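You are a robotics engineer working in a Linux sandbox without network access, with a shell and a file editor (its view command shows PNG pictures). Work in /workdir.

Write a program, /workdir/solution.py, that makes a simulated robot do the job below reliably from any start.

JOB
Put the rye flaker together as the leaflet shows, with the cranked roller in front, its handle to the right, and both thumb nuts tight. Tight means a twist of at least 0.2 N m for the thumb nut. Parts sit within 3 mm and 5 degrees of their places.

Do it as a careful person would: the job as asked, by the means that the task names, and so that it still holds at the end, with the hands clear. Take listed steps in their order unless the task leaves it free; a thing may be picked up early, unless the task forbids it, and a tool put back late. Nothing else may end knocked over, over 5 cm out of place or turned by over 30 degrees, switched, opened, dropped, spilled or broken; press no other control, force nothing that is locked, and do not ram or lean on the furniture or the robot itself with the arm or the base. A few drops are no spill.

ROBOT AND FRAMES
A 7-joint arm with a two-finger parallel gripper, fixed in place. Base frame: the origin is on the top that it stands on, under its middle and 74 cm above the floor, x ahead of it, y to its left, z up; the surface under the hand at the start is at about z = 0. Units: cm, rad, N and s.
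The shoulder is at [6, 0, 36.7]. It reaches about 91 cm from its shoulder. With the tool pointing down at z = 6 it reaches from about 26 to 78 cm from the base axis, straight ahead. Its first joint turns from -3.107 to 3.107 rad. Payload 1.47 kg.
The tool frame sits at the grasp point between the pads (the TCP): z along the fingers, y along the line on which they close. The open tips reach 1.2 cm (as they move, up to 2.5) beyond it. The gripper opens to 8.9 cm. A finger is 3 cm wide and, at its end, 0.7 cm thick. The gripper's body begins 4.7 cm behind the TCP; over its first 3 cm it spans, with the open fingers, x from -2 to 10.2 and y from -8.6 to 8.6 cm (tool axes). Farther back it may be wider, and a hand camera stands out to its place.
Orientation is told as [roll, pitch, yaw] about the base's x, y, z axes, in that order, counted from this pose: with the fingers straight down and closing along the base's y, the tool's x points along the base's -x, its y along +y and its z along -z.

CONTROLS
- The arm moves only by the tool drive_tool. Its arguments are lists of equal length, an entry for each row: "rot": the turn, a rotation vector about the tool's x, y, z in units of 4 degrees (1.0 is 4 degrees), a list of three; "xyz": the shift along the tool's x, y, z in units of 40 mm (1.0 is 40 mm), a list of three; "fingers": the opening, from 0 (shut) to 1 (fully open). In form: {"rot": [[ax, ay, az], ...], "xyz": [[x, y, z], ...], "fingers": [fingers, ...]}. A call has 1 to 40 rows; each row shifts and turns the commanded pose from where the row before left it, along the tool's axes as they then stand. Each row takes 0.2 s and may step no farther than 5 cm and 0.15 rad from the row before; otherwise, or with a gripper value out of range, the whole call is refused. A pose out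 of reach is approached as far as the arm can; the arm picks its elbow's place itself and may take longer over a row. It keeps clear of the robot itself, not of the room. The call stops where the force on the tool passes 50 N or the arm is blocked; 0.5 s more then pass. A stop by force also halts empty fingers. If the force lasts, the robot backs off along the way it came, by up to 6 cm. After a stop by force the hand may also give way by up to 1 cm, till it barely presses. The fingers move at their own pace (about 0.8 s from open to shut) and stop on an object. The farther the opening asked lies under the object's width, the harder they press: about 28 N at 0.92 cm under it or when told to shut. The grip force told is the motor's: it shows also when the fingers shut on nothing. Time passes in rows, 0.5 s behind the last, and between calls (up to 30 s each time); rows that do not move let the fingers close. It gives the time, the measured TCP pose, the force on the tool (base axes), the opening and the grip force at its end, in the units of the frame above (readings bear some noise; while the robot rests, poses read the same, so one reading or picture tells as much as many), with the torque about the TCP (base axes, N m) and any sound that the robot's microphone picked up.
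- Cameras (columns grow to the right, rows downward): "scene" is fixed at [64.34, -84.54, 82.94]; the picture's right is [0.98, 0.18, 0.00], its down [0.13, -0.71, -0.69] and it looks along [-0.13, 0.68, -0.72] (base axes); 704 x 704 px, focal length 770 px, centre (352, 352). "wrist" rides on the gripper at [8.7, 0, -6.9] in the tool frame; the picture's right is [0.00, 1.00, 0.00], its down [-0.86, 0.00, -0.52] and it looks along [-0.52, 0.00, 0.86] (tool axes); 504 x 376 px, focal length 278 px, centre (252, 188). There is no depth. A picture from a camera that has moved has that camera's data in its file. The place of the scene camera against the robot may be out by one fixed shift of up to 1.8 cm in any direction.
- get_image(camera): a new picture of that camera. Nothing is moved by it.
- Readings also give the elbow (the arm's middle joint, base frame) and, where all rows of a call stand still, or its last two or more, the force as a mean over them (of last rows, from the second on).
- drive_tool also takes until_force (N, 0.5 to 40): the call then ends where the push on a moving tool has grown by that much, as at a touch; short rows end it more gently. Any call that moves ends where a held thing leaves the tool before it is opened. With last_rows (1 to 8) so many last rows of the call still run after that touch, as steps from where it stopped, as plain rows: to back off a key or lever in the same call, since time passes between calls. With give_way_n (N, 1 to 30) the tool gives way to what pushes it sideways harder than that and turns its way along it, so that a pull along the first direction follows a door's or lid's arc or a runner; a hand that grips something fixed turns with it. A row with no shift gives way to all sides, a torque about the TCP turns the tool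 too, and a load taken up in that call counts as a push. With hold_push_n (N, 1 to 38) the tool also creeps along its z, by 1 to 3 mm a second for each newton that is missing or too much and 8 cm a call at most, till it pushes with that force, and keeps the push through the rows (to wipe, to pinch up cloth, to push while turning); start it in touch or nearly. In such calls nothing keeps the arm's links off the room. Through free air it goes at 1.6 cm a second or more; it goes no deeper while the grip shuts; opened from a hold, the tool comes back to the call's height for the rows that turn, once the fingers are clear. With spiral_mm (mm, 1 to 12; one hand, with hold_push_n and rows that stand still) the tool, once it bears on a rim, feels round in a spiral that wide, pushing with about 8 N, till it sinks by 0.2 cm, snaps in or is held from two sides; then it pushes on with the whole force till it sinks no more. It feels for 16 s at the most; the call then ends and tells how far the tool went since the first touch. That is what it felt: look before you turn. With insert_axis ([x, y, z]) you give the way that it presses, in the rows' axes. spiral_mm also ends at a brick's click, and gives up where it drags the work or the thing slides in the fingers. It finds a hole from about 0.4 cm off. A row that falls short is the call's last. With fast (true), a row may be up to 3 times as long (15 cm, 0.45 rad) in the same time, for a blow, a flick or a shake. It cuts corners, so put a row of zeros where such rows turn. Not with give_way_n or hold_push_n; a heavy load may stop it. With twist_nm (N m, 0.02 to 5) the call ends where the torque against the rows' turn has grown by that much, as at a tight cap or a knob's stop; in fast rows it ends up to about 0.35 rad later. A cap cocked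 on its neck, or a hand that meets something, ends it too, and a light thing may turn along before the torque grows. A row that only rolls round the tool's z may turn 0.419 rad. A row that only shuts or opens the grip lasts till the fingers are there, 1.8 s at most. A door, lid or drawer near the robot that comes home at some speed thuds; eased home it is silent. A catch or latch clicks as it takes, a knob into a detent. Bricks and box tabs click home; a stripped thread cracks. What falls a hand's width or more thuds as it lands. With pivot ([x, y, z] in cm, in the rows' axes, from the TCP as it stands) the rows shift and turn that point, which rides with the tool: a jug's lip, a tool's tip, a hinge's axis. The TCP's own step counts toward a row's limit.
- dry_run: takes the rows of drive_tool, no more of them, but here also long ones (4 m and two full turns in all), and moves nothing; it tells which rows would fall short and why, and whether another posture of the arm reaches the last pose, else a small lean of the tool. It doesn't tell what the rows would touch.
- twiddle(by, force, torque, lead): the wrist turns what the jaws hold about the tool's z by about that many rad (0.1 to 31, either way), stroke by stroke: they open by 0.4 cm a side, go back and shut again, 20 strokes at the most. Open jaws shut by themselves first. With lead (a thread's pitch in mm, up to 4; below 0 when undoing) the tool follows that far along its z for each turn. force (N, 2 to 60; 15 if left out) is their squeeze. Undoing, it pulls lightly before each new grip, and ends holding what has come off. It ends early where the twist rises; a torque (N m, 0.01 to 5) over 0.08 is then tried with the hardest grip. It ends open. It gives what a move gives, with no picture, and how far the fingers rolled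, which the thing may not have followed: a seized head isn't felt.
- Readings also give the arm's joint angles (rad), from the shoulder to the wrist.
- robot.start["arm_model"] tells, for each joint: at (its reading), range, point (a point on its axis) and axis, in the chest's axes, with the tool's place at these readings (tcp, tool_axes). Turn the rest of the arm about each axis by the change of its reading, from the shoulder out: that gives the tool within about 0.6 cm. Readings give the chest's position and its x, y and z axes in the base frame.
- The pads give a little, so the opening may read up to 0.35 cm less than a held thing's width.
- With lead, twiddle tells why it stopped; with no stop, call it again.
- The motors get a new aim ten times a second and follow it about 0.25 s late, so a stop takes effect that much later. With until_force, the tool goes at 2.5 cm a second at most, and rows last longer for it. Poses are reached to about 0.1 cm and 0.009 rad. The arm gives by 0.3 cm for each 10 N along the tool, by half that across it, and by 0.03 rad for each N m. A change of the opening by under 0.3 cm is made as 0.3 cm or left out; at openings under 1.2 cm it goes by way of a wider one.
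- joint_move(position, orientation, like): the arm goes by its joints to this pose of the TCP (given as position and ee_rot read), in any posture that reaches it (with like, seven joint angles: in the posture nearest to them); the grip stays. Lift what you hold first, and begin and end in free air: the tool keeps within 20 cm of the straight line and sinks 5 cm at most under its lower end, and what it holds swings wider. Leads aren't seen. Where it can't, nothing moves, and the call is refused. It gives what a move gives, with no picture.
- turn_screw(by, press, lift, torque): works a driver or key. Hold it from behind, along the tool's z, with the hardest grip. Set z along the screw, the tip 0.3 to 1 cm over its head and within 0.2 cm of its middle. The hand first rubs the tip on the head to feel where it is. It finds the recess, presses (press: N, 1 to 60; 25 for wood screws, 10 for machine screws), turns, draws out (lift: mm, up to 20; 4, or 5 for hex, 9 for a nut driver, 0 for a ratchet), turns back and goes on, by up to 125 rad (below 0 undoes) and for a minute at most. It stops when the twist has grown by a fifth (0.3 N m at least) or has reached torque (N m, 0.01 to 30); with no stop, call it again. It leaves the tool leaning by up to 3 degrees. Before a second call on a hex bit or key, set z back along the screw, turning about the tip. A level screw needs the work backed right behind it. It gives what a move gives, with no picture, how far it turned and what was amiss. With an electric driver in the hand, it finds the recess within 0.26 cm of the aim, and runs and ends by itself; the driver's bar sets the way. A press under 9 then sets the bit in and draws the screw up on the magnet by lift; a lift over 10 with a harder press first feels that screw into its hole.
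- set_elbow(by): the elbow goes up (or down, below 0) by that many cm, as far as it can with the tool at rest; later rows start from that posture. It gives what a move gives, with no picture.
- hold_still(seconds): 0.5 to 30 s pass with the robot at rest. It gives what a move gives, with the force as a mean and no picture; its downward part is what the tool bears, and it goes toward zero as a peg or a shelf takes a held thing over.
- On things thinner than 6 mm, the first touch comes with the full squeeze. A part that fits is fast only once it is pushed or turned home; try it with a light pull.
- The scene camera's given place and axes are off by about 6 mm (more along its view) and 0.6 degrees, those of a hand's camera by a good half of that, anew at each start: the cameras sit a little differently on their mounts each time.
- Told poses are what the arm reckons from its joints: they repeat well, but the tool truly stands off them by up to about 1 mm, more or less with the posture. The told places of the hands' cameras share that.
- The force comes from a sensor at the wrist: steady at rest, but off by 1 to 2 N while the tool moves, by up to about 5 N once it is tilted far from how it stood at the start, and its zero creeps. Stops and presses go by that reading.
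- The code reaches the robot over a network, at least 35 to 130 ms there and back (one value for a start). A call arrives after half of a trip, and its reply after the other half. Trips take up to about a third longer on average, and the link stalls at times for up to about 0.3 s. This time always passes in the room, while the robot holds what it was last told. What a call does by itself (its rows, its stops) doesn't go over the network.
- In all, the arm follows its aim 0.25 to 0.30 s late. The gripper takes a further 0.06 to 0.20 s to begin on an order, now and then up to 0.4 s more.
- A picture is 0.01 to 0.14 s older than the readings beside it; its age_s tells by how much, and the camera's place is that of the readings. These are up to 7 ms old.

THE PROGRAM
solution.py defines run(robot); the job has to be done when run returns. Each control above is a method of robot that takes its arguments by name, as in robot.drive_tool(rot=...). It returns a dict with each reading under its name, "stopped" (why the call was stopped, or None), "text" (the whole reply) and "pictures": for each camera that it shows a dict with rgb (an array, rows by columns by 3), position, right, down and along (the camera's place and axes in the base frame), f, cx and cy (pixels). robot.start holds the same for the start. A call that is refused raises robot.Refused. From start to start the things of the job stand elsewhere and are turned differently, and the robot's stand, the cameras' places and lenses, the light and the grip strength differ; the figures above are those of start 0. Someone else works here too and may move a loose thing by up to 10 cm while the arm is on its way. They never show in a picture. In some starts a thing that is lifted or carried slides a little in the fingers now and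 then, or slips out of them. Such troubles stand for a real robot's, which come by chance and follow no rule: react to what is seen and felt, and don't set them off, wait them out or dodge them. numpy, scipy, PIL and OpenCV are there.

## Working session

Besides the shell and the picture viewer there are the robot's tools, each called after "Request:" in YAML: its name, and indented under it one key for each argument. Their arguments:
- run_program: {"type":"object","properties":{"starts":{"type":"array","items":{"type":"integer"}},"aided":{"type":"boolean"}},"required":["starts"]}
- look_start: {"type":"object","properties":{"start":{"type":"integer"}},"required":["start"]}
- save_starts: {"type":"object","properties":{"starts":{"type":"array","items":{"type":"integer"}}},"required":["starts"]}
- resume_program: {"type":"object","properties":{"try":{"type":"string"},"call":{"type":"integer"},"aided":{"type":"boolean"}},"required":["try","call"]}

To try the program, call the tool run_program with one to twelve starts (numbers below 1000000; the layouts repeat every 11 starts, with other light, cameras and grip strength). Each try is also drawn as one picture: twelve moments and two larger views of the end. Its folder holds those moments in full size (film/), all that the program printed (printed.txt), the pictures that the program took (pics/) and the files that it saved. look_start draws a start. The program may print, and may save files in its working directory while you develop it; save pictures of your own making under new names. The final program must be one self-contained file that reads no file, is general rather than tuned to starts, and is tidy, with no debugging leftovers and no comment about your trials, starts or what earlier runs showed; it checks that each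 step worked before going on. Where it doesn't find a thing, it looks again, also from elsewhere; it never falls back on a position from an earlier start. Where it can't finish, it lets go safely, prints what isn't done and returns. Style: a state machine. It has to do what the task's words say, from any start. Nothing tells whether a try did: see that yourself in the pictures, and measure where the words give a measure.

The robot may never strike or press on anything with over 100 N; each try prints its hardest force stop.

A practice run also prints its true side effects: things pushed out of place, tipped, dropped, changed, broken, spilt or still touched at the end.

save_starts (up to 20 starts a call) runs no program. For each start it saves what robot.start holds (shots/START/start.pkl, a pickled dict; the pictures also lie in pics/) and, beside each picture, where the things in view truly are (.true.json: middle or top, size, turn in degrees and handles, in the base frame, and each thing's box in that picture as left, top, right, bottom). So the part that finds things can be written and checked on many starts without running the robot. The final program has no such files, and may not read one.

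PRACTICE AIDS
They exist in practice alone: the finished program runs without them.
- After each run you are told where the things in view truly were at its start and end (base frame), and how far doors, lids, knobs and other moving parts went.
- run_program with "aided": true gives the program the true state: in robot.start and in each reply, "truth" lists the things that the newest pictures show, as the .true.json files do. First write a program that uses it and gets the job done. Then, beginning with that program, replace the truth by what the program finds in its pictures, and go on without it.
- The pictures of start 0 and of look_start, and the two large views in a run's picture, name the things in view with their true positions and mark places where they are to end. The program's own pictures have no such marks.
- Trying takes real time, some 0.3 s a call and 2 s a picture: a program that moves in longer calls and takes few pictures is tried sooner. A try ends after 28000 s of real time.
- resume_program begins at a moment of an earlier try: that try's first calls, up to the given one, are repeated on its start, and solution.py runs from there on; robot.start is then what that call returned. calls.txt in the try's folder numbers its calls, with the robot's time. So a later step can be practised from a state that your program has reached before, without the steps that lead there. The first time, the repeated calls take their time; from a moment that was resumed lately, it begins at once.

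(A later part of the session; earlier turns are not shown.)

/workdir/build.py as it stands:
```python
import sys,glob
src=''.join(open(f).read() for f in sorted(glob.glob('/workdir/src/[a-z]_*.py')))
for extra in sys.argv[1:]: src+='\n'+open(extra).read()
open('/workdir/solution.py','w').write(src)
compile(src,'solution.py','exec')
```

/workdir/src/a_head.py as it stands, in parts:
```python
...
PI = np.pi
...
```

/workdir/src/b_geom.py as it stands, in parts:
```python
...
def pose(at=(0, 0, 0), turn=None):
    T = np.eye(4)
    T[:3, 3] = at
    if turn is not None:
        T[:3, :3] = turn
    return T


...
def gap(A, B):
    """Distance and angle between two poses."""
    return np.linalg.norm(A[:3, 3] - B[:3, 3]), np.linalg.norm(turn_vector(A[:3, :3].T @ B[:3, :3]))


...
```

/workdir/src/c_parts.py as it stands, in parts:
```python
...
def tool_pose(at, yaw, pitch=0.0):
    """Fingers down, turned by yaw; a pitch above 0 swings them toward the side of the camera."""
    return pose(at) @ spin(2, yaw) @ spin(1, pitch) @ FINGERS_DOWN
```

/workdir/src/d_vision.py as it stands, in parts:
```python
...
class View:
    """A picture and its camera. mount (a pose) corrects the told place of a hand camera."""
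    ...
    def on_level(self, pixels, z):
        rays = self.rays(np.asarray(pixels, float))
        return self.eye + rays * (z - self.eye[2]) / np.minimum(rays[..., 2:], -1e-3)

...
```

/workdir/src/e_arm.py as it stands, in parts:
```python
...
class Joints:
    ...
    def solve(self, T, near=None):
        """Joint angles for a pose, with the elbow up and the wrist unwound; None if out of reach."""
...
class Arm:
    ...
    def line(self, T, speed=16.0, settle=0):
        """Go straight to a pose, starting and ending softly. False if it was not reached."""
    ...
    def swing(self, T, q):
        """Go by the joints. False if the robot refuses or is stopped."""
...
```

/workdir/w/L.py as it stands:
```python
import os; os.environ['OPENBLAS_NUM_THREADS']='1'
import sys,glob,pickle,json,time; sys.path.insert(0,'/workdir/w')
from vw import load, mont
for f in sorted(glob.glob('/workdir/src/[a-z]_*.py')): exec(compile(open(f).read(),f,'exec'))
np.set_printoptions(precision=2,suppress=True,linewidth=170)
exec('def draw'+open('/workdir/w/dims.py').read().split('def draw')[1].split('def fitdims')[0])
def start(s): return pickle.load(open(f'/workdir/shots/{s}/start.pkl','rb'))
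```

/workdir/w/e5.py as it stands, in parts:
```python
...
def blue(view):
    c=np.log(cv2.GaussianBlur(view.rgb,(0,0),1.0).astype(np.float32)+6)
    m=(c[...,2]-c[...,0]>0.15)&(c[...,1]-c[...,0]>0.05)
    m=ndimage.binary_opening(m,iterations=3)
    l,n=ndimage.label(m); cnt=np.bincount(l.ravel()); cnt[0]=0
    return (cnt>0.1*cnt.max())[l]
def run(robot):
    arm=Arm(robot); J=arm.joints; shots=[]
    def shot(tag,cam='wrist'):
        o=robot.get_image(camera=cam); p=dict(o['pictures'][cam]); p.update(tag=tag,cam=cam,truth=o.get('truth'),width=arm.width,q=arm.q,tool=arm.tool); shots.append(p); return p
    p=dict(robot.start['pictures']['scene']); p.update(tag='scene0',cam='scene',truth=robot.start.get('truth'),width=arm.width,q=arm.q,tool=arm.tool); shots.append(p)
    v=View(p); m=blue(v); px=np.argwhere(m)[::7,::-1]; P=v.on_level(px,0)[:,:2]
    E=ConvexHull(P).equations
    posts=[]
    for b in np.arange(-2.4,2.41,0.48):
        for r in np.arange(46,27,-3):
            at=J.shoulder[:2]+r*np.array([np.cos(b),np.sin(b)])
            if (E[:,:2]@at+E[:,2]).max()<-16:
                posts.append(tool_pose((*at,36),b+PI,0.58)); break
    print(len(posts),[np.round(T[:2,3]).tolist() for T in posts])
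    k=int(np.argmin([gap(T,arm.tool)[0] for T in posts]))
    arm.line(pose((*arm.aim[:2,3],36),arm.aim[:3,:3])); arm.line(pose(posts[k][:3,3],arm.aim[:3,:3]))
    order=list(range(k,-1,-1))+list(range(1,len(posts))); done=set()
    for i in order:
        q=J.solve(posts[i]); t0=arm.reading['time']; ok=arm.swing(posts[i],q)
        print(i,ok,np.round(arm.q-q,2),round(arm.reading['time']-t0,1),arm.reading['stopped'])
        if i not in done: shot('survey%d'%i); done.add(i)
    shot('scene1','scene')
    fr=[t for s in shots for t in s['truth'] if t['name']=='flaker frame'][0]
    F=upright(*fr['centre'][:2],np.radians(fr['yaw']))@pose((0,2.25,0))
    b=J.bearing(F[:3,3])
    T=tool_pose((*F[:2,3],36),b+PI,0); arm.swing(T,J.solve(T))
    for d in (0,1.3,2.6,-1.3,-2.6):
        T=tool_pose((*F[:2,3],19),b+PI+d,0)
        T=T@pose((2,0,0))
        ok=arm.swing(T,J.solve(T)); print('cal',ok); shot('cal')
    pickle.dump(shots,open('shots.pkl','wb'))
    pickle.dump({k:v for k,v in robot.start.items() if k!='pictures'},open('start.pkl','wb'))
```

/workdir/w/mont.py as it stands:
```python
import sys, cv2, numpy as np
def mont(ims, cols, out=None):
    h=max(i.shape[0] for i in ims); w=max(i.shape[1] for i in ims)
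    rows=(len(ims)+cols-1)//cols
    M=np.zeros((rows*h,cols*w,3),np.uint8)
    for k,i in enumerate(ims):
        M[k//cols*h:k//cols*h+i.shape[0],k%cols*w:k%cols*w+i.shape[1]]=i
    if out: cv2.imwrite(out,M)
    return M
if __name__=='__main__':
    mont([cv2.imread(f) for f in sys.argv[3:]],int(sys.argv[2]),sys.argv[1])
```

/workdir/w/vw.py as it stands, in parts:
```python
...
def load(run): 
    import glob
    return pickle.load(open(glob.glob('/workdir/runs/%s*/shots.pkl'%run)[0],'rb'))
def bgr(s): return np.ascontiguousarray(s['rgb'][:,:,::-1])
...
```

View /workdir/w/a.png

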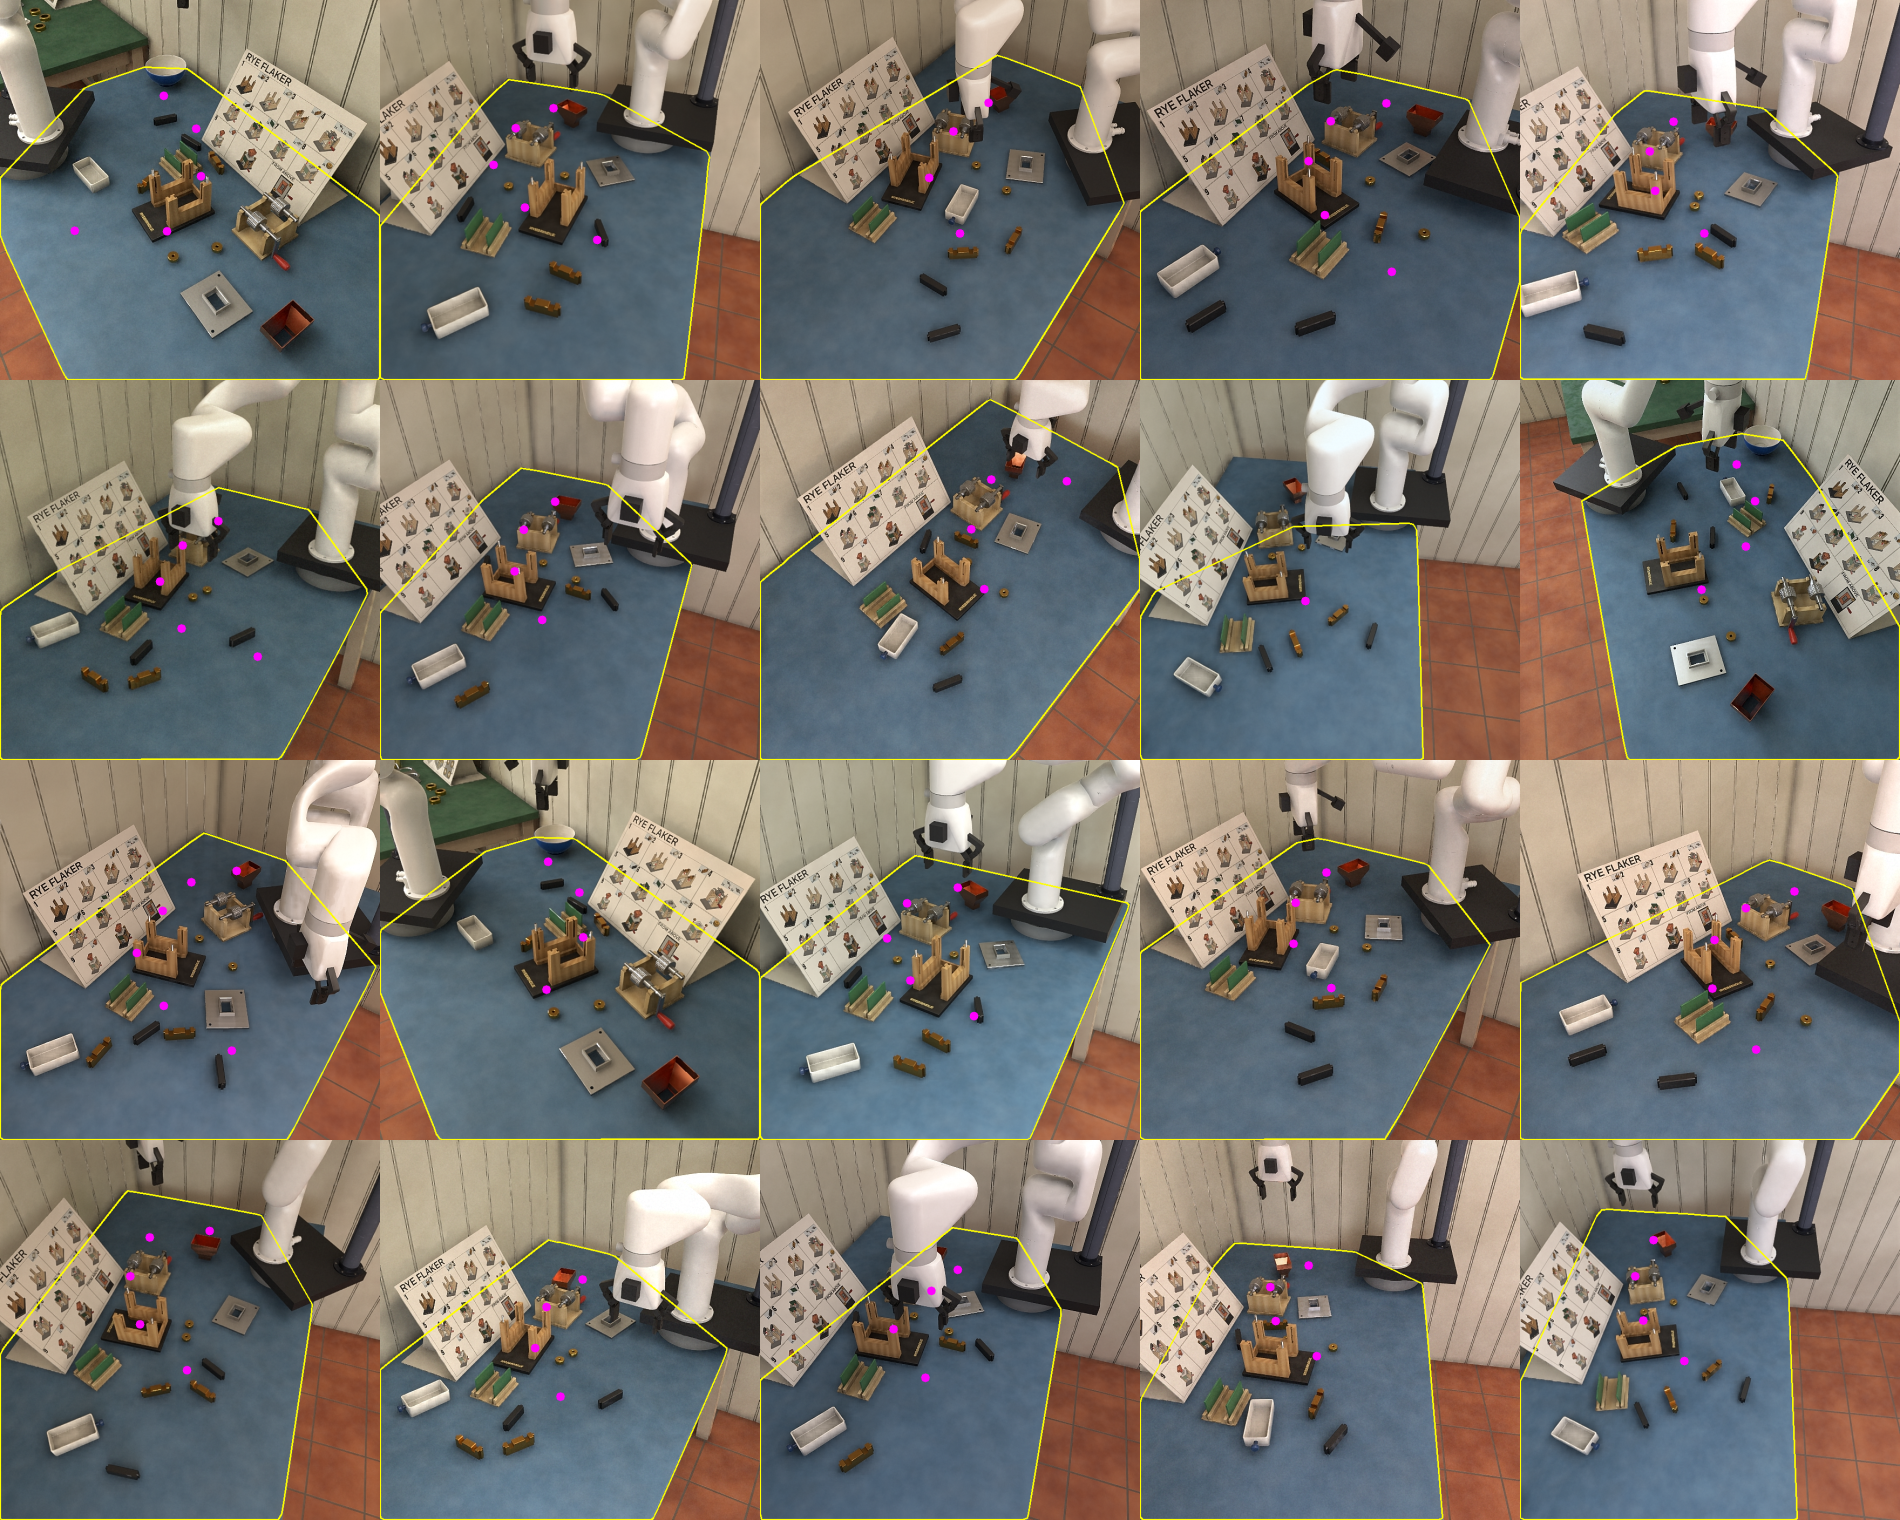

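```bash
cd /workdir && python3 - <<'E'
s=open('w/e5.py').read()
a=s.index("    v=View(p); m=blue(v)"); b=s.index("    shot('scene1'")
s=s[:a]+'''    pts=[]
    def add(p):
        v=View(p); m=blue(v); px=np.argwhere(m)[::7,::-1]; pts.append(v.on_level(px,0)[:,:2])
    def post(k):
        E=ConvexHull(np.vstack(pts)).equations; b=0.48*k
        for r in np.arange(46,27,-3):
            at=J.shoulder[:2]+r*np.array([np.cos(b),np.sin(b)])
            if (E[:,:2]@at+E[:,2]).max()<-16: return tool_pose((*at,36),b+PI,0.58)
    add(p)
    ks=[k for k in range(-5,6) if post(k) is not None]
    k=min(ks,key=lambda k:gap(post(k),arm.tool)[0]); done=set()
    arm.line(pose((*arm.aim[:2,3],36),arm.aim[:3,:3])); arm.line(pose(post(k)[:3,3],arm.aim[:3,:3]))
    for d in (-1,1):
        while post(k) is not None and abs(k)<6:
            T=post(k); q=J.solve(T); t0=arm.reading['time']; ok=arm.swing(T,q)
            if not ok or np.abs(arm.q-q).max()>0.1: print(k,ok,np.round(arm.q-q,2),round(arm.reading['time']-t0,1),arm.reading['stopped'])
            if k not in done: add(shot('survey%d'%k)); done.add(k)
            k+=d
        k-=2*d
    print(done)
'''+s[b:]
s=s.replace("print('cal',ok); ","ok or print('cal refused'); ")
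open('w/e5.py','w').write(s)
E
python3 build.py w/e5.py
```

```text
(no output)
```

Request:
run_program:
  starts: [0,1,2,3,4,5,6,7,8,9,10]
  aided: true

```text
start 0: the program ran to its end; ended at 32 s after 28 calls; force stops 0; side effects: none; picture: runs/007_start0/film.png
truly, at the start (base frame, cm): flaker frame middle [47.2, -15.1, 6.9], turned -49.0 degrees; enamel catcher middle [20.9, -5.9, 1.7], turned -131.0 degrees; bronze bearing middle [38.3, -6.5, 1.5], turned 151.0 degrees; black keeper middle [36.5, 22.7, 1.3], turned -60.0 degrees; green panel middle [43.8, 0.8, 3.3], turned -43.0 degrees; bronze bearing middle [55.8, 4.8, 1.5], turned 35.0 degrees; black keeper middle [46.9, 12.9, 1.3], turned -124.0 degrees; green panel middle [47.6, 4.9, 3.3], turned -43.0 degrees; cranked roller middle [70.9, -22.4, 5.4], turned -43.0 degrees; plain roller middle [74.0, -14.8, 7.8], turned -43.0 degrees; top plate middle [61.9, -38.9, 1.1], turned 44.0 degrees; copper hopper middle [76.5, -44.4, 3.6], turned -41.0 degrees; thumb nut middle [50.2, -29.2, 0.8], turned -90.0 degrees; thumb nut middle [60.1, -24.7, 0.8], turned -52.0 degrees; cereal bowl middle [31.4, 47.0, 3.4], turned -45.0 degrees
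truly, at the end (base frame, cm): flaker frame middle [47.2, -15.1, 6.9], turned -49.0 degrees; enamel catcher middle [20.9, -5.9, 1.7], turned -131.0 degrees; bronze bearing middle [38.3, -6.5, 1.5], turned 151.0 degrees; green panel middle [43.8, 0.8, 3.3], turned -43.0 degrees; bronze bearing middle [55.8, 4.8, 1.5], turned 35.0 degrees; black keeper middle [46.9, 12.9, 1.3], turned -124.0 degrees; green panel middle [47.6, 4.9, 3.3], turned -43.0 degrees; cranked roller middle [70.9, -22.4, 5.4], turned -43.0 degrees; plain roller middle [74.0, -14.8, 7.8], turned -43.0 degrees; top plate middle [61.9, -38.9, 1.1], turned 44.0 degrees; copper hopper middle [76.5, -44.4, 3.6], turned -41.0 degrees; thumb nut middle [50.2, -29.2, 0.8], turned -90.0 degrees; thumb nut middle [60.1, -24.7, 0.8], turned -52.0 degrees; panel holder middle [45.7, 2.9, 1.1], turned -43.0 degrees; roller rest middle [71.3, -17.6, 4.0], turned -43.0 degrees; leaflet middle [71.3, 7.7, 13.3], turned -45.0 degrees
-2 False [ 0.48  0.72 -0.   -0.38 -0.01 -0.34  0.01] 0.0 None
{0, 1, 2, -2, -1}

start 1: the program ran to its end; ended at 36 s after 27 calls; force stops 0; side effects: none; picture: runs/007_start1/film.png
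truly, at the start (base frame, cm): flaker frame middle [46.4, -15.0, 6.9], turned 87.0 degrees; enamel catcher middle [81.6, -23.9, 1.7], turned 49.0 degrees; bronze bearing middle [64.4, -5.8, 1.5], turned -8.0 degrees; black keeper middle [52.9, -37.6, 1.3], turned -85.0 degrees; green panel middle [59.4, -25.5, 3.3], turned -180.0 degrees; bronze bearing middle [74.1, -7.5, 1.5], turned 2.0 degrees; black keeper middle [49.6, -1.4, 1.3], turned 121.0 degrees; green panel middle [59.5, -31.0, 3.3], turned -180.0 degrees; cranked roller middle [19.8, -27.6, 5.4], turned 173.0 degrees; plain roller middle [21.8, -35.6, 7.8], turned 173.0 degrees; top plate middle [23.7, -5.8, 1.1], turned -55.0 degrees; copper hopper middle [1.8, -25.0, 3.6], turned -24.0 degrees; thumb nut middle [40.6, -31.0, 0.8], turned 97.0 degrees; thumb nut middle [31.0, -17.6, 0.8], turned -21.0 degrees; roller rest middle [22.3, -31.8, 4.0], turned 173.0 degrees; panel holder middle [59.5, -28.2, 1.1], turned -180.0 degrees
truly, at the end (base frame, cm): flaker frame middle [46.4, -15.0, 6.9], turned 87.0 degrees; enamel catcher middle [81.6, -23.9, 1.7], turned 49.0 degrees; bronze bearing middle [64.4, -5.8, 1.5], turned -8.0 degrees; black keeper middle [52.9, -37.6, 1.3], turned -85.0 degrees; green panel middle [59.4, -25.5, 3.3], turned -180.0 degrees; bronze bearing middle [74.1, -7.5, 1.5], turned 2.0 degrees; black keeper middle [49.6, -1.4, 1.3], turned 121.0 degrees; green panel middle [59.5, -31.0, 3.3], turned -180.0 degrees; cranked roller middle [19.8, -27.6, 5.4], turned 173.0 degrees; plain roller middle [21.8, -35.6, 7.8], turned 173.0 degrees; top plate middle [23.7, -5.8, 1.1], turned -55.0 degrees; copper hopper middle [1.8, -25.0, 3.6], turned -24.0 degrees; thumb nut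 middle [40.6, -31.0, 0.8], turned 97.0 degrees; thumb nut middle [31.0, -17.6, 0.8], turned -21.0 degrees; panel holder middle [59.5, -28.2, 1.1], turned -180.0 degrees; roller rest middle [22.3, -31.8, 4.0], turned 173.0 degrees
{0, -2, -4, -3, -1}

start 2: the program ran to its end; ended at 33 s after 25 calls; force stops 0; side effects: none; picture: runs/007_start2/film.png
truly, at the start (base frame, cm): flaker frame middle [57.7, -0.8, 6.9], turned 152.0 degrees; enamel catcher middle [45.9, 11.7, 1.7], turned 145.0 degrees; bronze bearing middle [34.3, 25.3, 1.5], turned 140.0 degrees; black keeper middle [57.1, 34.6, 1.3], turned -134.0 degrees; green panel middle [68.3, 13.8, 3.3], turned -133.0 degrees; bronze bearing middle [48.1, 26.9, 1.5], turned -97.0 degrees; black keeper middle [56.7, 47.6, 1.3], turned 97.0 degrees; green panel middle [72.4, 10.1, 3.3], turned -133.0 degrees; cranked roller middle [37.9, -17.0, 5.4], turned -116.0 degrees; plain roller middle [46.1, -17.7, 7.8], turned -116.0 degrees; top plate middle [23.5, -1.3, 1.1], turned -20.0 degrees; copper hopper middle [24.2, -29.1, 3.6], turned -66.0 degrees; thumb nut middle [31.8, 7.7, 0.8], turned -101.0 degrees; thumb nut middle [38.2, -3.6, 0.8], turned -164.0 degrees; roller rest middle [42.6, -16.0, 4.0], turned -116.0 degrees; panel holder middle [70.4, 11.9, 1.1], turned -133.0 degrees
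truly, at the end (base frame, cm): flaker frame middle [57.7, -0.8, 6.9], turned 152.0 degrees; enamel catcher middle [45.9, 11.7, 1.7], turned 145.0 degrees; bronze bearing middle [34.3, 25.3, 1.5], turned 140.0 degrees; black keeper middle [57.1, 34.6, 1.3], turned -134.0 degrees; green panel middle [68.3, 13.8, 3.3], turned -133.0 degrees; bronze bearing middle [48.1, 26.9, 1.5], turned -97.0 degrees; black keeper middle [56.7, 47.6, 1.3], turned 97.0 degrees; green panel middle [72.4, 10.1, 3.3], turned -133.0 degrees; cranked roller middle [37.9, -17.0, 5.4], turned -116.0 degrees; plain roller middle [46.1, -17.7, 7.8], turned -116.0 degrees; top plate middle [23.5, -1.3, 1.1], turned -20.0 degrees; copper hopper middle [24.2, -29.1, 3.6], turned -66.0 degrees; thumb nut middle [31.8, 7.7, 0.8], turned -101.0 degrees; thumb nut middle [38.2, -3.6, 0.8], turned -164.0 degrees; leaflet middle [68.8, -17.9, 13.3], turned -135.0 degrees; roller rest middle [42.6, -16.0, 4.0], turned -116.0 degrees
{0, 1, -1, -2}

start 3: the program ran to its end; ended at 36 s after 27 calls; force stops 0; side effects: none; picture: runs/007_start3/film.png
truly, at the start (base frame, cm): flaker frame middle [37.1, 32.2, 6.9], turned -106.0 degrees; enamel catcher middle [47.4, 64.5, 1.7], turned -14.0 degrees; bronze bearing middle [43.2, 17.4, 1.5], turned 72.0 degrees; black keeper middle [37.5, 71.9, 1.3], turned -21.0 degrees; green panel middle [24.4, 47.8, 3.3], turned -95.0 degrees; bronze bearing middle [18.6, 34.4, 1.5], turned 12.0 degrees; black keeper middle [18.8, 63.3, 1.3], turned 142.0 degrees; green panel middle [29.9, 47.2, 3.3], turned -95.0 degrees; cranked roller middle [37.9, 1.9, 5.4], turned -96.0 degrees; plain roller middle [45.8, 4.0, 7.8], turned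 -96.0 degrees; top plate middle [23.5, 4.8, 1.1], turned -16.0 degrees; copper hopper middle [25.0, -10.9, 3.6], turned -97.0 degrees; thumb nut middle [9.3, 31.0, 0.8], turned 142.0 degrees; thumb nut middle [28.2, 19.5, 0.8], turned 123.0 degrees; panel holder middle [27.2, 47.5, 1.1], turned -95.0 degrees; leaflet middle [60.9, 30.0, 13.3], turned -90.0 degrees
truly, at the end (base frame, cm): flaker frame middle [37.1, 32.2, 6.9], turned -106.0 degrees; enamel catcher middle [47.4, 64.5, 1.7], turned -14.0 degrees; bronze bearing middle [43.2, 17.4, 1.5], turned 72.0 degrees; black keeper middle [37.5, 71.9, 1.3], turned -21.0 degrees; green panel middle [24.4, 47.8, 3.3], turned -95.0 degrees; bronze bearing middle [18.6, 34.4, 1.5], turned 12.0 degrees; black keeper middle [18.8, 63.3, 1.3], turned 142.0 degrees; green panel middle [29.9, 47.2, 3.3], turned -95.0 degrees; cranked roller middle [37.9, 1.9, 5.4], turned -96.0 degrees; plain roller middle [45.8, 4.0, 7.8], turned -96.0 degrees; top plate middle [23.5, 4.8, 1.1], turned -16.0 degrees; copper hopper middle [25.0, -10.9, 3.6], turned -97.0 degrees; thumb nut middle [9.3, 31.0, 0.8], turned 142.0 degrees; thumb nut middle [28.2, 19.5, 0.8], turned 123.0 degrees; leaflet middle [60.9, 30.0, 13.3], turned -90.0 degrees; panel holder middle [27.2, 47.5, 1.1], turned -95.0 degrees
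{0, 1, 2, 3, -1}

start 4: the program ran to its end; ended at 33 s after 25 calls; force stops 0; side effects: none; picture: runs/007_start4/film.png
truly, at the start (base frame, cm): flaker frame middle [55.2, 2.5, 6.9], turned 49.0 degrees; enamel catcher middle [80.1, 26.3, 1.7], turned -92.0 degrees; bronze bearing middle [47.7, 30.2, 1.5], turned -154.0 degrees; black keeper middle [41.8, 25.4, 1.3], turned -161.0 degrees; green panel middle [68.9, 12.7, 3.3], turned -153.0 degrees; bronze bearing middle [58.4, 24.3, 1.5], turned 76.0 degrees; black keeper middle [73.6, 39.8, 1.3], turned -129.0 degrees; green panel middle [71.4, 7.8, 3.3], turned -153.0 degrees; cranked roller middle [39.2, -15.2, 5.4], turned -135.0 degrees; plain roller middle [46.7, -18.5, 7.8], turned -135.0 degrees; top plate middle [25.4, 10.9, 1.1], turned 124.0 degrees; copper hopper middle [20.7, -17.5, 3.6], turned -134.0 degrees; thumb nut middle [43.4, 12.1, 0.8], turned -109.0 degrees; thumb nut middle [40.4, 8.1, 0.8], turned 162.0 degrees; panel holder middle [70.1, 10.2, 1.1], turned -153.0 degrees
truly, at the end (base frame, cm): flaker frame middle [55.2, 2.5, 6.9], turned 49.0 degrees; enamel catcher middle [80.1, 26.3, 1.7], turned -92.0 degrees; bronze bearing middle [47.7, 30.2, 1.5], turned -154.0 degrees; black keeper middle [41.8, 25.4, 1.3], turned -161.0 degrees; green panel middle [68.9, 12.7, 3.3], turned -153.0 degrees; bronze bearing middle [58.4, 24.3, 1.5], turned 76.0 degrees; black keeper middle [73.6, 39.8, 1.3], turned -129.0 degrees; green panel middle [71.4, 7.8, 3.3], turned -153.0 degrees; cranked roller middle [39.2, -15.2, 5.4], turned -135.0 degrees; plain roller middle [46.7, -18.5, 7.8], turned -135.0 degrees; top plate middle [25.4, 10.9, 1.1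], turned 124.0 degrees; copper hopper middle [20.7, -17.5, 3.6], turned -134.0 degrees; thumb nut middle [43.4, 12.1, 0.8], turned -109.0 degrees; thumb nut middle [40.4, 8.1, 0.8], turned 162.0 degrees; roller rest middle [44.0, -15.8, 4.0], turned -135.0 degrees; panel holder middle [70.1, 10.2, 1.1], turned -153.0 degrees
{0, 1, -1, -2}

start 5: the program ran to its end; ended at 36 s after 27 calls; force stops 0; side effects: none; picture: runs/007_start5/film.png
truly, at the start (base frame, cm): flaker frame middle [34.9, -40.6, 6.9], turned 97.0 degrees; enamel catcher middle [65.9, -51.8, 1.7], turned 65.0 degrees; bronze bearing middle [66.7, -22.0, 1.5], turned -123.0 degrees; black keeper middle [59.9, -27.8, 1.3], turned 90.0 degrees; green panel middle [52.7, -35.9, 3.3], turned -179.0 degrees; bronze bearing middle [72.9, -31.6, 1.5], turned -6.0 degrees; black keeper middle [42.4, -9.3, 1.3], turned 65.0 degrees; green panel middle [52.9, -41.4, 3.3], turned -179.0 degrees; cranked roller middle [10.5, -37.2, 5.4], turned 179.0 degrees; plain roller middle [13.4, -44.9, 7.8], turned 179.0 degrees; top plate middle [9.7, -23.8, 1.1], turned -105.0 degrees; thumb nut middle [29.6, -26.9, 0.8], turned -2.0 degrees; thumb nut middle [34.5, -28.7, 0.8], turned 173.0 degrees; panel holder middle [52.8, -38.6, 1.1], turned -179.0 degrees
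truly, at the end (base frame, cm): flaker frame middle [34.9, -40.6, 6.9], turned 97.0 degrees; enamel catcher middle [65.9, -51.8, 1.7], turned 65.0 degrees; bronze bearing middle [66.7, -22.0, 1.5], turned -123.0 degrees; black keeper middle [59.9, -27.8, 1.3], turned 90.0 degrees; green panel middle [52.7, -35.9, 3.3], turned -179.0 degrees; bronze bearing middle [72.9, -31.6, 1.5], turned -6.0 degrees; black keeper middle [42.4, -9.3, 1.3], turned 65.0 degrees; green panel middle [52.9, -41.4, 3.3], turned -179.0 degrees; cranked roller middle [10.5, -37.2, 5.4], turned 179.0 degrees; plain roller middle [13.4, -44.9, 7.8], turned 179.0 degrees; top plate middle [9.7, -23.8, 1.1], turned -105.0 degrees; copper hopper middle [0.0, -46.0, 3.6], turned -81.0 degrees; thumb nut middle [29.6, -26.9, 0.8], turned -2.0 degrees; thumb nut middle [34.5, -28.7, 0.8], turned 173.0 degrees; leaflet middle [34.4, -60.2, 13.3], turned -178.0 degrees; roller rest middle [13.4, -41.0, 4.0], turned 179.0 degrees
{0, -2, -4, -3, -1}

start 6: the program ran to its end; ended at 39 s after 28 calls; force stops 0; side effects: none; picture: runs/007_start6/film.png
truly, at the start (base frame, cm): flaker frame middle [38.0, -32.8, 6.9], turned -175.0 degrees; enamel catcher middle [70.1, -37.6, 1.7], turned 58.0 degrees; bronze bearing middle [33.1, -16.2, 1.5], turned -1.0 degrees; black keeper middle [32.0, -7.0, 1.3], turned 139.0 degrees; green panel middle [52.5, -32.6, 3.3], turned 180.0 degrees; bronze bearing middle [72.4, -25.7, 1.5], turned -123.0 degrees; black keeper middle [33.2, -47.5, 1.3], turned 114.0 degrees; green panel middle [52.5, -38.1, 3.3], turned 180.0 degrees; cranked roller middle [10.2, -35.6, 5.4], turned -170.0 degrees; plain roller middle [14.5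, -42.7, 7.8], turned -170.0 degrees; top plate middle [14.1, -19.4, 1.1], turned 33.0 degrees; copper hopper middle [-3.8, -35.6, 3.6], turned -178.0 degrees; thumb nut middle [28.1, -19.0, 0.8], turned 79.0 degrees; thumb nut middle [24.8, -31.6, 0.8], turned -77.0 degrees
truly, at the end (base frame, cm): flaker frame middle [38.0, -32.8, 6.9], turned -175.0 degrees; enamel catcher middle [70.1, -37.6, 1.7], turned 58.0 degrees; bronze bearing middle [33.1, -16.2, 1.5], turned -1.0 degrees; black keeper middle [32.0, -7.0, 1.3], turned 139.0 degrees; green panel middle [52.5, -32.6, 3.3], turned 180.0 degrees; bronze bearing middle [72.4, -25.7, 1.5], turned -123.0 degrees; black keeper middle [33.2, -47.5, 1.3], turned 114.0 degrees; green panel middle [52.5, -38.1, 3.3], turned 180.0 degrees; cranked roller middle [10.2, -35.6, 5.4], turned -170.0 degrees; plain roller middle [14.5, -42.7, 7.8], turned -170.0 degrees; top plate middle [14.1, -19.4, 1.1], turned 33.0 degrees; copper hopper middle [-3.8, -35.6, 3.6], turned -178.0 degrees; thumb nut middle [28.1, -19.0, 0.8], turned 79.0 degrees; thumb nut middle [24.8, -31.6, 0.8], turned -77.0 degrees; panel holder middle [52.5, -35.3, 1.1], turned 180.0 degrees; leaflet middle [38.7, -61.1, 13.3], turned -180.0 degrees
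{-2, -5, -4, -3, -1}

start 7: the program ran to its end; ended at 35 s after 24 calls; force stops 0; side effects: none; picture: runs/007_start7/film.png
truly, at the start (base frame, cm): flaker frame middle [54.6, -29.5, 6.9], turned 178.0 degrees; enamel catcher middle [76.0, -28.8, 1.7], turned 100.0 degrees; bronze bearing middle [38.6, -35.7, 1.5], turned -168.0 degrees; black keeper middle [46.7, -44.8, 1.3], turned -65.0 degrees; green panel middle [70.9, -36.3, 3.3], turned 176.0 degrees; bronze bearing middle [67.4, -16.8, 1.5], turned -99.0 degrees; black keeper middle [76.4, -10.6, 1.3], turned -117.0 degrees; green panel middle [70.6, -41.8, 3.3], turned 176.0 degrees; cranked roller middle [23.6, -37.5, 5.4], turned -180.0 degrees; plain roller middle [26.7, -45.2, 7.8], turned -180.0 degrees; top plate middle [25.6, -25.7, 1.1], turned -74.0 degrees; copper hopper middle [5.7, -41.8, 3.6], turned -66.0 degrees; thumb nut middle [45.8, -15.9, 0.8], turned 180.0 degrees; thumb nut middle [44.4, -30.4, 0.8], turned -50.0 degrees; roller rest middle [26.6, -41.3, 4.0], turned -180.0 degrees; leaflet middle [50.3, -59.5, 13.3], turned 179.0 degrees
truly, at the end (base frame, cm): flaker frame middle [54.6, -29.5, 6.9], turned 178.0 degrees; enamel catcher middle [76.0, -28.8, 1.7], turned 100.0 degrees; bronze bearing middle [38.6, -35.7, 1.5], turned -168.0 degrees; black keeper middle [46.7, -44.8, 1.3], turned -65.0 degrees; green panel middle [70.9, -36.3, 3.3], turned 176.0 degrees; bronze bearing middle [67.4, -16.8, 1.5], turned -99.0 degrees; black keeper middle [76.4, -10.6, 1.3], turned -117.0 degrees; green panel middle [70.6, -41.8, 3.3], turned 176.0 degrees; cranked roller middle [23.6, -37.5, 5.4], turned -180.0 degrees; top plate middle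 [25.6, -25.7, 1.1], turned -74.0 degrees; copper hopper middle [5.7, -41.8, 3.6], turned -66.0 degrees; thumb nut middle [45.8, -15.9, 0.8], turned 180.0 degrees; thumb nut middle [44.4, -30.4, 0.8], turned -50.0 degrees; panel holder middle [70.7, -39.0, 1.1], turned 176.0 degrees; leaflet middle [50.3, -59.5, 13.3], turned 179.0 degrees; roller rest middle [26.6, -41.3, 4.0], turned -180.0 degrees
{-4, -3, -2, -1}

start 8: the program ran to its end; ended at 22 s after 16 calls; force stops 0; side effects: none; picture: runs/007_start8/film.png
truly, at the start (base frame, cm): flaker frame middle [42.3, -33.3, 6.9], turned -165.0 degrees; enamel catcher middle [75.0, -45.5, 1.7], turned 161.0 degrees; bronze bearing middle [50.7, -12.0, 1.5], turned -128.0 degrees; black keeper middle [67.0, -30.2, 1.3], turned 125.0 degrees; green panel middle [60.4, -37.7, 3.3], turned -169.0 degrees; bronze bearing middle [61.6, -22.8, 1.5], turned -59.0 degrees; black keeper middle [56.0, -1.6, 1.3], turned 78.0 degrees; green panel middle [61.4, -43.1, 3.3], turned -169.0 degrees; cranked roller middle [15.2, -36.7, 5.4], turned -164.0 degrees; plain roller middle [20.2, -43.3, 7.8], turned -164.0 degrees; top plate middle [16.4, -17.3, 1.1], turned -108.0 degrees; copper hopper middle [-2.3, -36.4, 3.6], turned -50.0 degrees; thumb nut middle [24.5, -28.5, 0.8], turned 173.0 degrees; thumb nut middle [30.0, -37.9, 0.8], turned -158.0 degrees; panel holder middle [60.9, -40.4, 1.1], turned -169.0 degrees; roller rest middle [19.1, -39.5, 4.0], turned -164.0 degrees
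truly, at the end (base frame, cm): flaker frame middle [42.3, -33.3, 6.9], turned -165.0 degrees; enamel catcher middle [75.0, -45.5, 1.7], turned 161.0 degrees; bronze bearing middle [50.7, -12.0, 1.5], turned -128.0 degrees; black keeper middle [67.0, -30.2, 1.3], turned 125.0 degrees; green panel middle [60.4, -37.7, 3.3], turned -169.0 degrees; bronze bearing middle [61.6, -22.8, 1.5], turned -59.0 degrees; black keeper middle [56.0, -1.6, 1.3], turned 78.0 degrees; green panel middle [61.4, -43.1, 3.3], turned -169.0 degrees; cranked roller middle [15.2, -36.7, 5.4], turned -164.0 degrees; top plate middle [16.4, -17.3, 1.1], turned -108.0 degrees; copper hopper middle [-2.3, -36.4, 3.6], turned -50.0 degrees; thumb nut middle [24.5, -28.5, 0.8], turned 173.0 degrees; thumb nut middle [30.0, -37.9, 0.8], turned -158.0 degrees; leaflet middle [37.6, -59.3, 13.3], turned 178.0 degrees; panel holder middle [60.9, -40.4, 1.1], turned -169.0 degrees; roller rest middle [19.1, -39.5, 4.0], turned -164.0 degrees
{-1}

start 9: the program ran to its end; ended at 32 s after 23 calls; force stops 0; side effects: none; picture: runs/007_start9/film.png
truly, at the start (base frame, cm): flaker frame middle [37.6, -21.7, 6.9], turned -51.0 degrees; enamel catcher middle [38.2, 18.5, 1.7], turned -133.0 degrees; bronze bearing middle [29.1, -7.9, 1.5], turned 27.0 degrees; black keeper middle [22.3, 10.6, 1.3], turned 50.0 degrees; green panel middle [48.0, 4.9, 3.3], turned -22.0 degrees; bronze bearing middle [51.6, 22.8, 1.5], turned 13.0 degrees; black keeper middle [41.9, -4.5, 1.3], turned -155.0 degrees; green panel middle [50.1, 10.0, 3.3], turned -22.0 degrees; cranked roller middle [73.1, -21.3, 5.4], turned -57.0 degrees; plain roller middle [77.9, -14.6, 7.8],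 turned -57.0 degrees; top plate middle [56.5, -43.1, 1.1], turned 132.0 degrees; copper hopper middle [73.1, -47.3, 3.6], turned -15.0 degrees; thumb nut middle [61.7, -33.6, 0.8], turned 161.0 degrees; thumb nut middle [50.0, -26.7, 0.8], turned -28.0 degrees; panel holder middle [49.0, 7.5, 1.1], turned -22.0 degrees
truly, at the end (base frame, cm): flaker frame middle [37.6, -21.7, 6.9], turned -51.0 degrees; enamel catcher middle [38.2, 18.5, 1.7], turned -133.0 degrees; bronze bearing middle [29.1, -7.9, 1.5], turned 27.0 degrees; black keeper middle [22.3, 10.6, 1.3], turned 50.0 degrees; green panel middle [48.0, 4.9, 3.3], turned -22.0 degrees; bronze bearing middle [51.6, 22.8, 1.5], turned 13.0 degrees; black keeper middle [41.9, -4.5, 1.3], turned -155.0 degrees; green panel middle [50.1, 10.0, 3.3], turned -22.0 degrees; cranked roller middle [73.1, -21.3, 5.4], turned -57.0 degrees; plain roller middle [77.9, -14.6, 7.8], turned -57.0 degrees; top plate middle [56.5, -43.1, 1.1], turned 132.0 degrees; copper hopper middle [73.1, -47.3, 3.6], turned -15.0 degrees; thumb nut middle [61.7, -33.6, 0.8], turned 161.0 degrees; thumb nut middle [50.0, -26.7, 0.8], turned -28.0 degrees; panel holder middle [49.0, 7.5, 1.1], turned -22.0 degrees; roller rest middle [74.6, -16.7, 4.0], turned -57.0 degrees
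{0, 1, 2, -1}

start 10: the program ran to its end; ended at 38 s after 31 calls; force stops 0; side effects: none; picture: runs/007_start10/film.png
truly, at the start (base frame, cm): flaker frame middle [44.6, 5.8, 6.9], turned -118.0 degrees; enamel catcher middle [77.0, 31.1, 1.7], turned 106.0 degrees; bronze bearing middle [65.3, 32.1, 1.5], turned 138.0 degrees; black keeper middle [53.6, 28.5, 1.3], turned -59.0 degrees; green panel middle [55.0, 18.9, 3.3], turned -133.0 degrees; bronze bearing middle [45.6, 30.4, 1.5], turned 84.0 degrees; black keeper middle [37.9, 41.9, 1.3], turned -6.0 degrees; green panel middle [59.1, 15.1, 3.3], turned -133.0 degrees; cranked roller middle [20.0, -6.4, 5.4], turned -158.0 degrees; plain roller middle [25.6, -12.4, 7.8], turned -158.0 degrees; top plate middle [32.2, 24.2, 1.1], turned 171.0 degrees; copper hopper middle [12.6, -28.3, 3.6], turned 121.0 degrees; thumb nut middle [26.9, 10.3, 0.8], turned -169.0 degrees; thumb nut middle [34.1, -2.8, 0.8], turned -95.0 degrees
truly, at the end (base frame, cm): flaker frame middle [44.6, 5.8, 6.9], turned -118.0 degrees; enamel catcher middle [77.0, 31.1, 1.7], turned 106.0 degrees; bronze bearing middle [65.3, 32.1, 1.5], turned 138.0 degrees; black keeper middle [53.6, 28.5, 1.3], turned -59.0 degrees; green panel middle [55.0, 18.9, 3.3], turned -133.0 degrees; bronze bearing middle [45.6, 30.4, 1.5], turned 84.0 degrees; black keeper middle [37.9, 41.9, 1.3], turned -6.0 degrees; green panel middle [59.1, 15.1, 3.3], turned -133.0 degrees; cranked roller middle [20.0, -6.4, 5.4], turned -158.0 degrees; plain roller middle [25.6, -12.4, 7.8], turned -158.0 degrees; top plate middle [32.2, 24.2, 1.1], turned 171.0 degrees; copper hopper middle [12.6, -28.3, 3.6],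 turned 121.0 degrees; thumb nut middle [26.9, 10.3, 0.8], turned -169.0 degrees; thumb nut middle [34.1, -2.8, 0.8], turned -95.0 degrees; leaflet middle [60.7, -11.2, 13.3], turned -135.0 degrees; panel holder middle [57.1, 17.0, 1.1], turned -133.0 degrees
-3 False [ 0.5   0.14 -0.02 -0.08 -0.01 -0.07  0.  ] 0.0 None
{0, 1, 2, -2, -3, -1}
```

```bash
cd /workdir && cat > w/t5.py <<'E'
exec(open('/workdir/w/L.py').read())
ims=[]
for s in (1,4,6,9):
    sh=load('007_start%d/'%s); w=[p for p in sh if p['tag'].startswith('survey')][:5]
    print(s,[(p['tag'],np.round(p['q'][1],2)) for p in w])
    ims+=[np.ascontiguousarray(p['rgb'][:,:,::-1]) for p in w[:4]]
ims+=[np.ascontiguousarray(p['rgb'][:,:,::-1]) for p in sh if p['tag']=='cal'][:4]
mont(ims,4,'w/a.png')
E
sed -i "s#glob.glob('/workdir/runs/%s\*/shots.pkl'%run)#glob.glob(('/workdir/runs/%sshots.pkl' if run.endswith('/') else '/workdir/runs/%s*/shots.pkl')%run)#" w/vw.py; python3 w/t5.py
```

```text
1 [('survey-1', np.float64(-0.39)), ('survey-2', np.float64(-0.39)), ('survey-3', np.float64(-0.39)), ('survey-4', np.float64(-0.64)), ('survey0', np.float64(-0.4))]
4 [('survey1', np.float64(-0.4)), ('survey0', np.float64(-0.39)), ('survey-1', np.float64(-0.39)), ('survey-2', np.float64(-0.39))]
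6 [('survey-1', np.float64(-0.39)), ('survey-2', np.float64(-0.4)), ('survey-3', np.float64(-0.39)), ('survey-4', np.float64(-0.39)), ('survey-5', np.float64(-1.12))]
9 [('survey0', np.float64(-0.39)), ('survey-1', np.float64(-0.39)), ('survey1', np.float64(-0.39)), ('survey2', np.float64(-0.4))]
```

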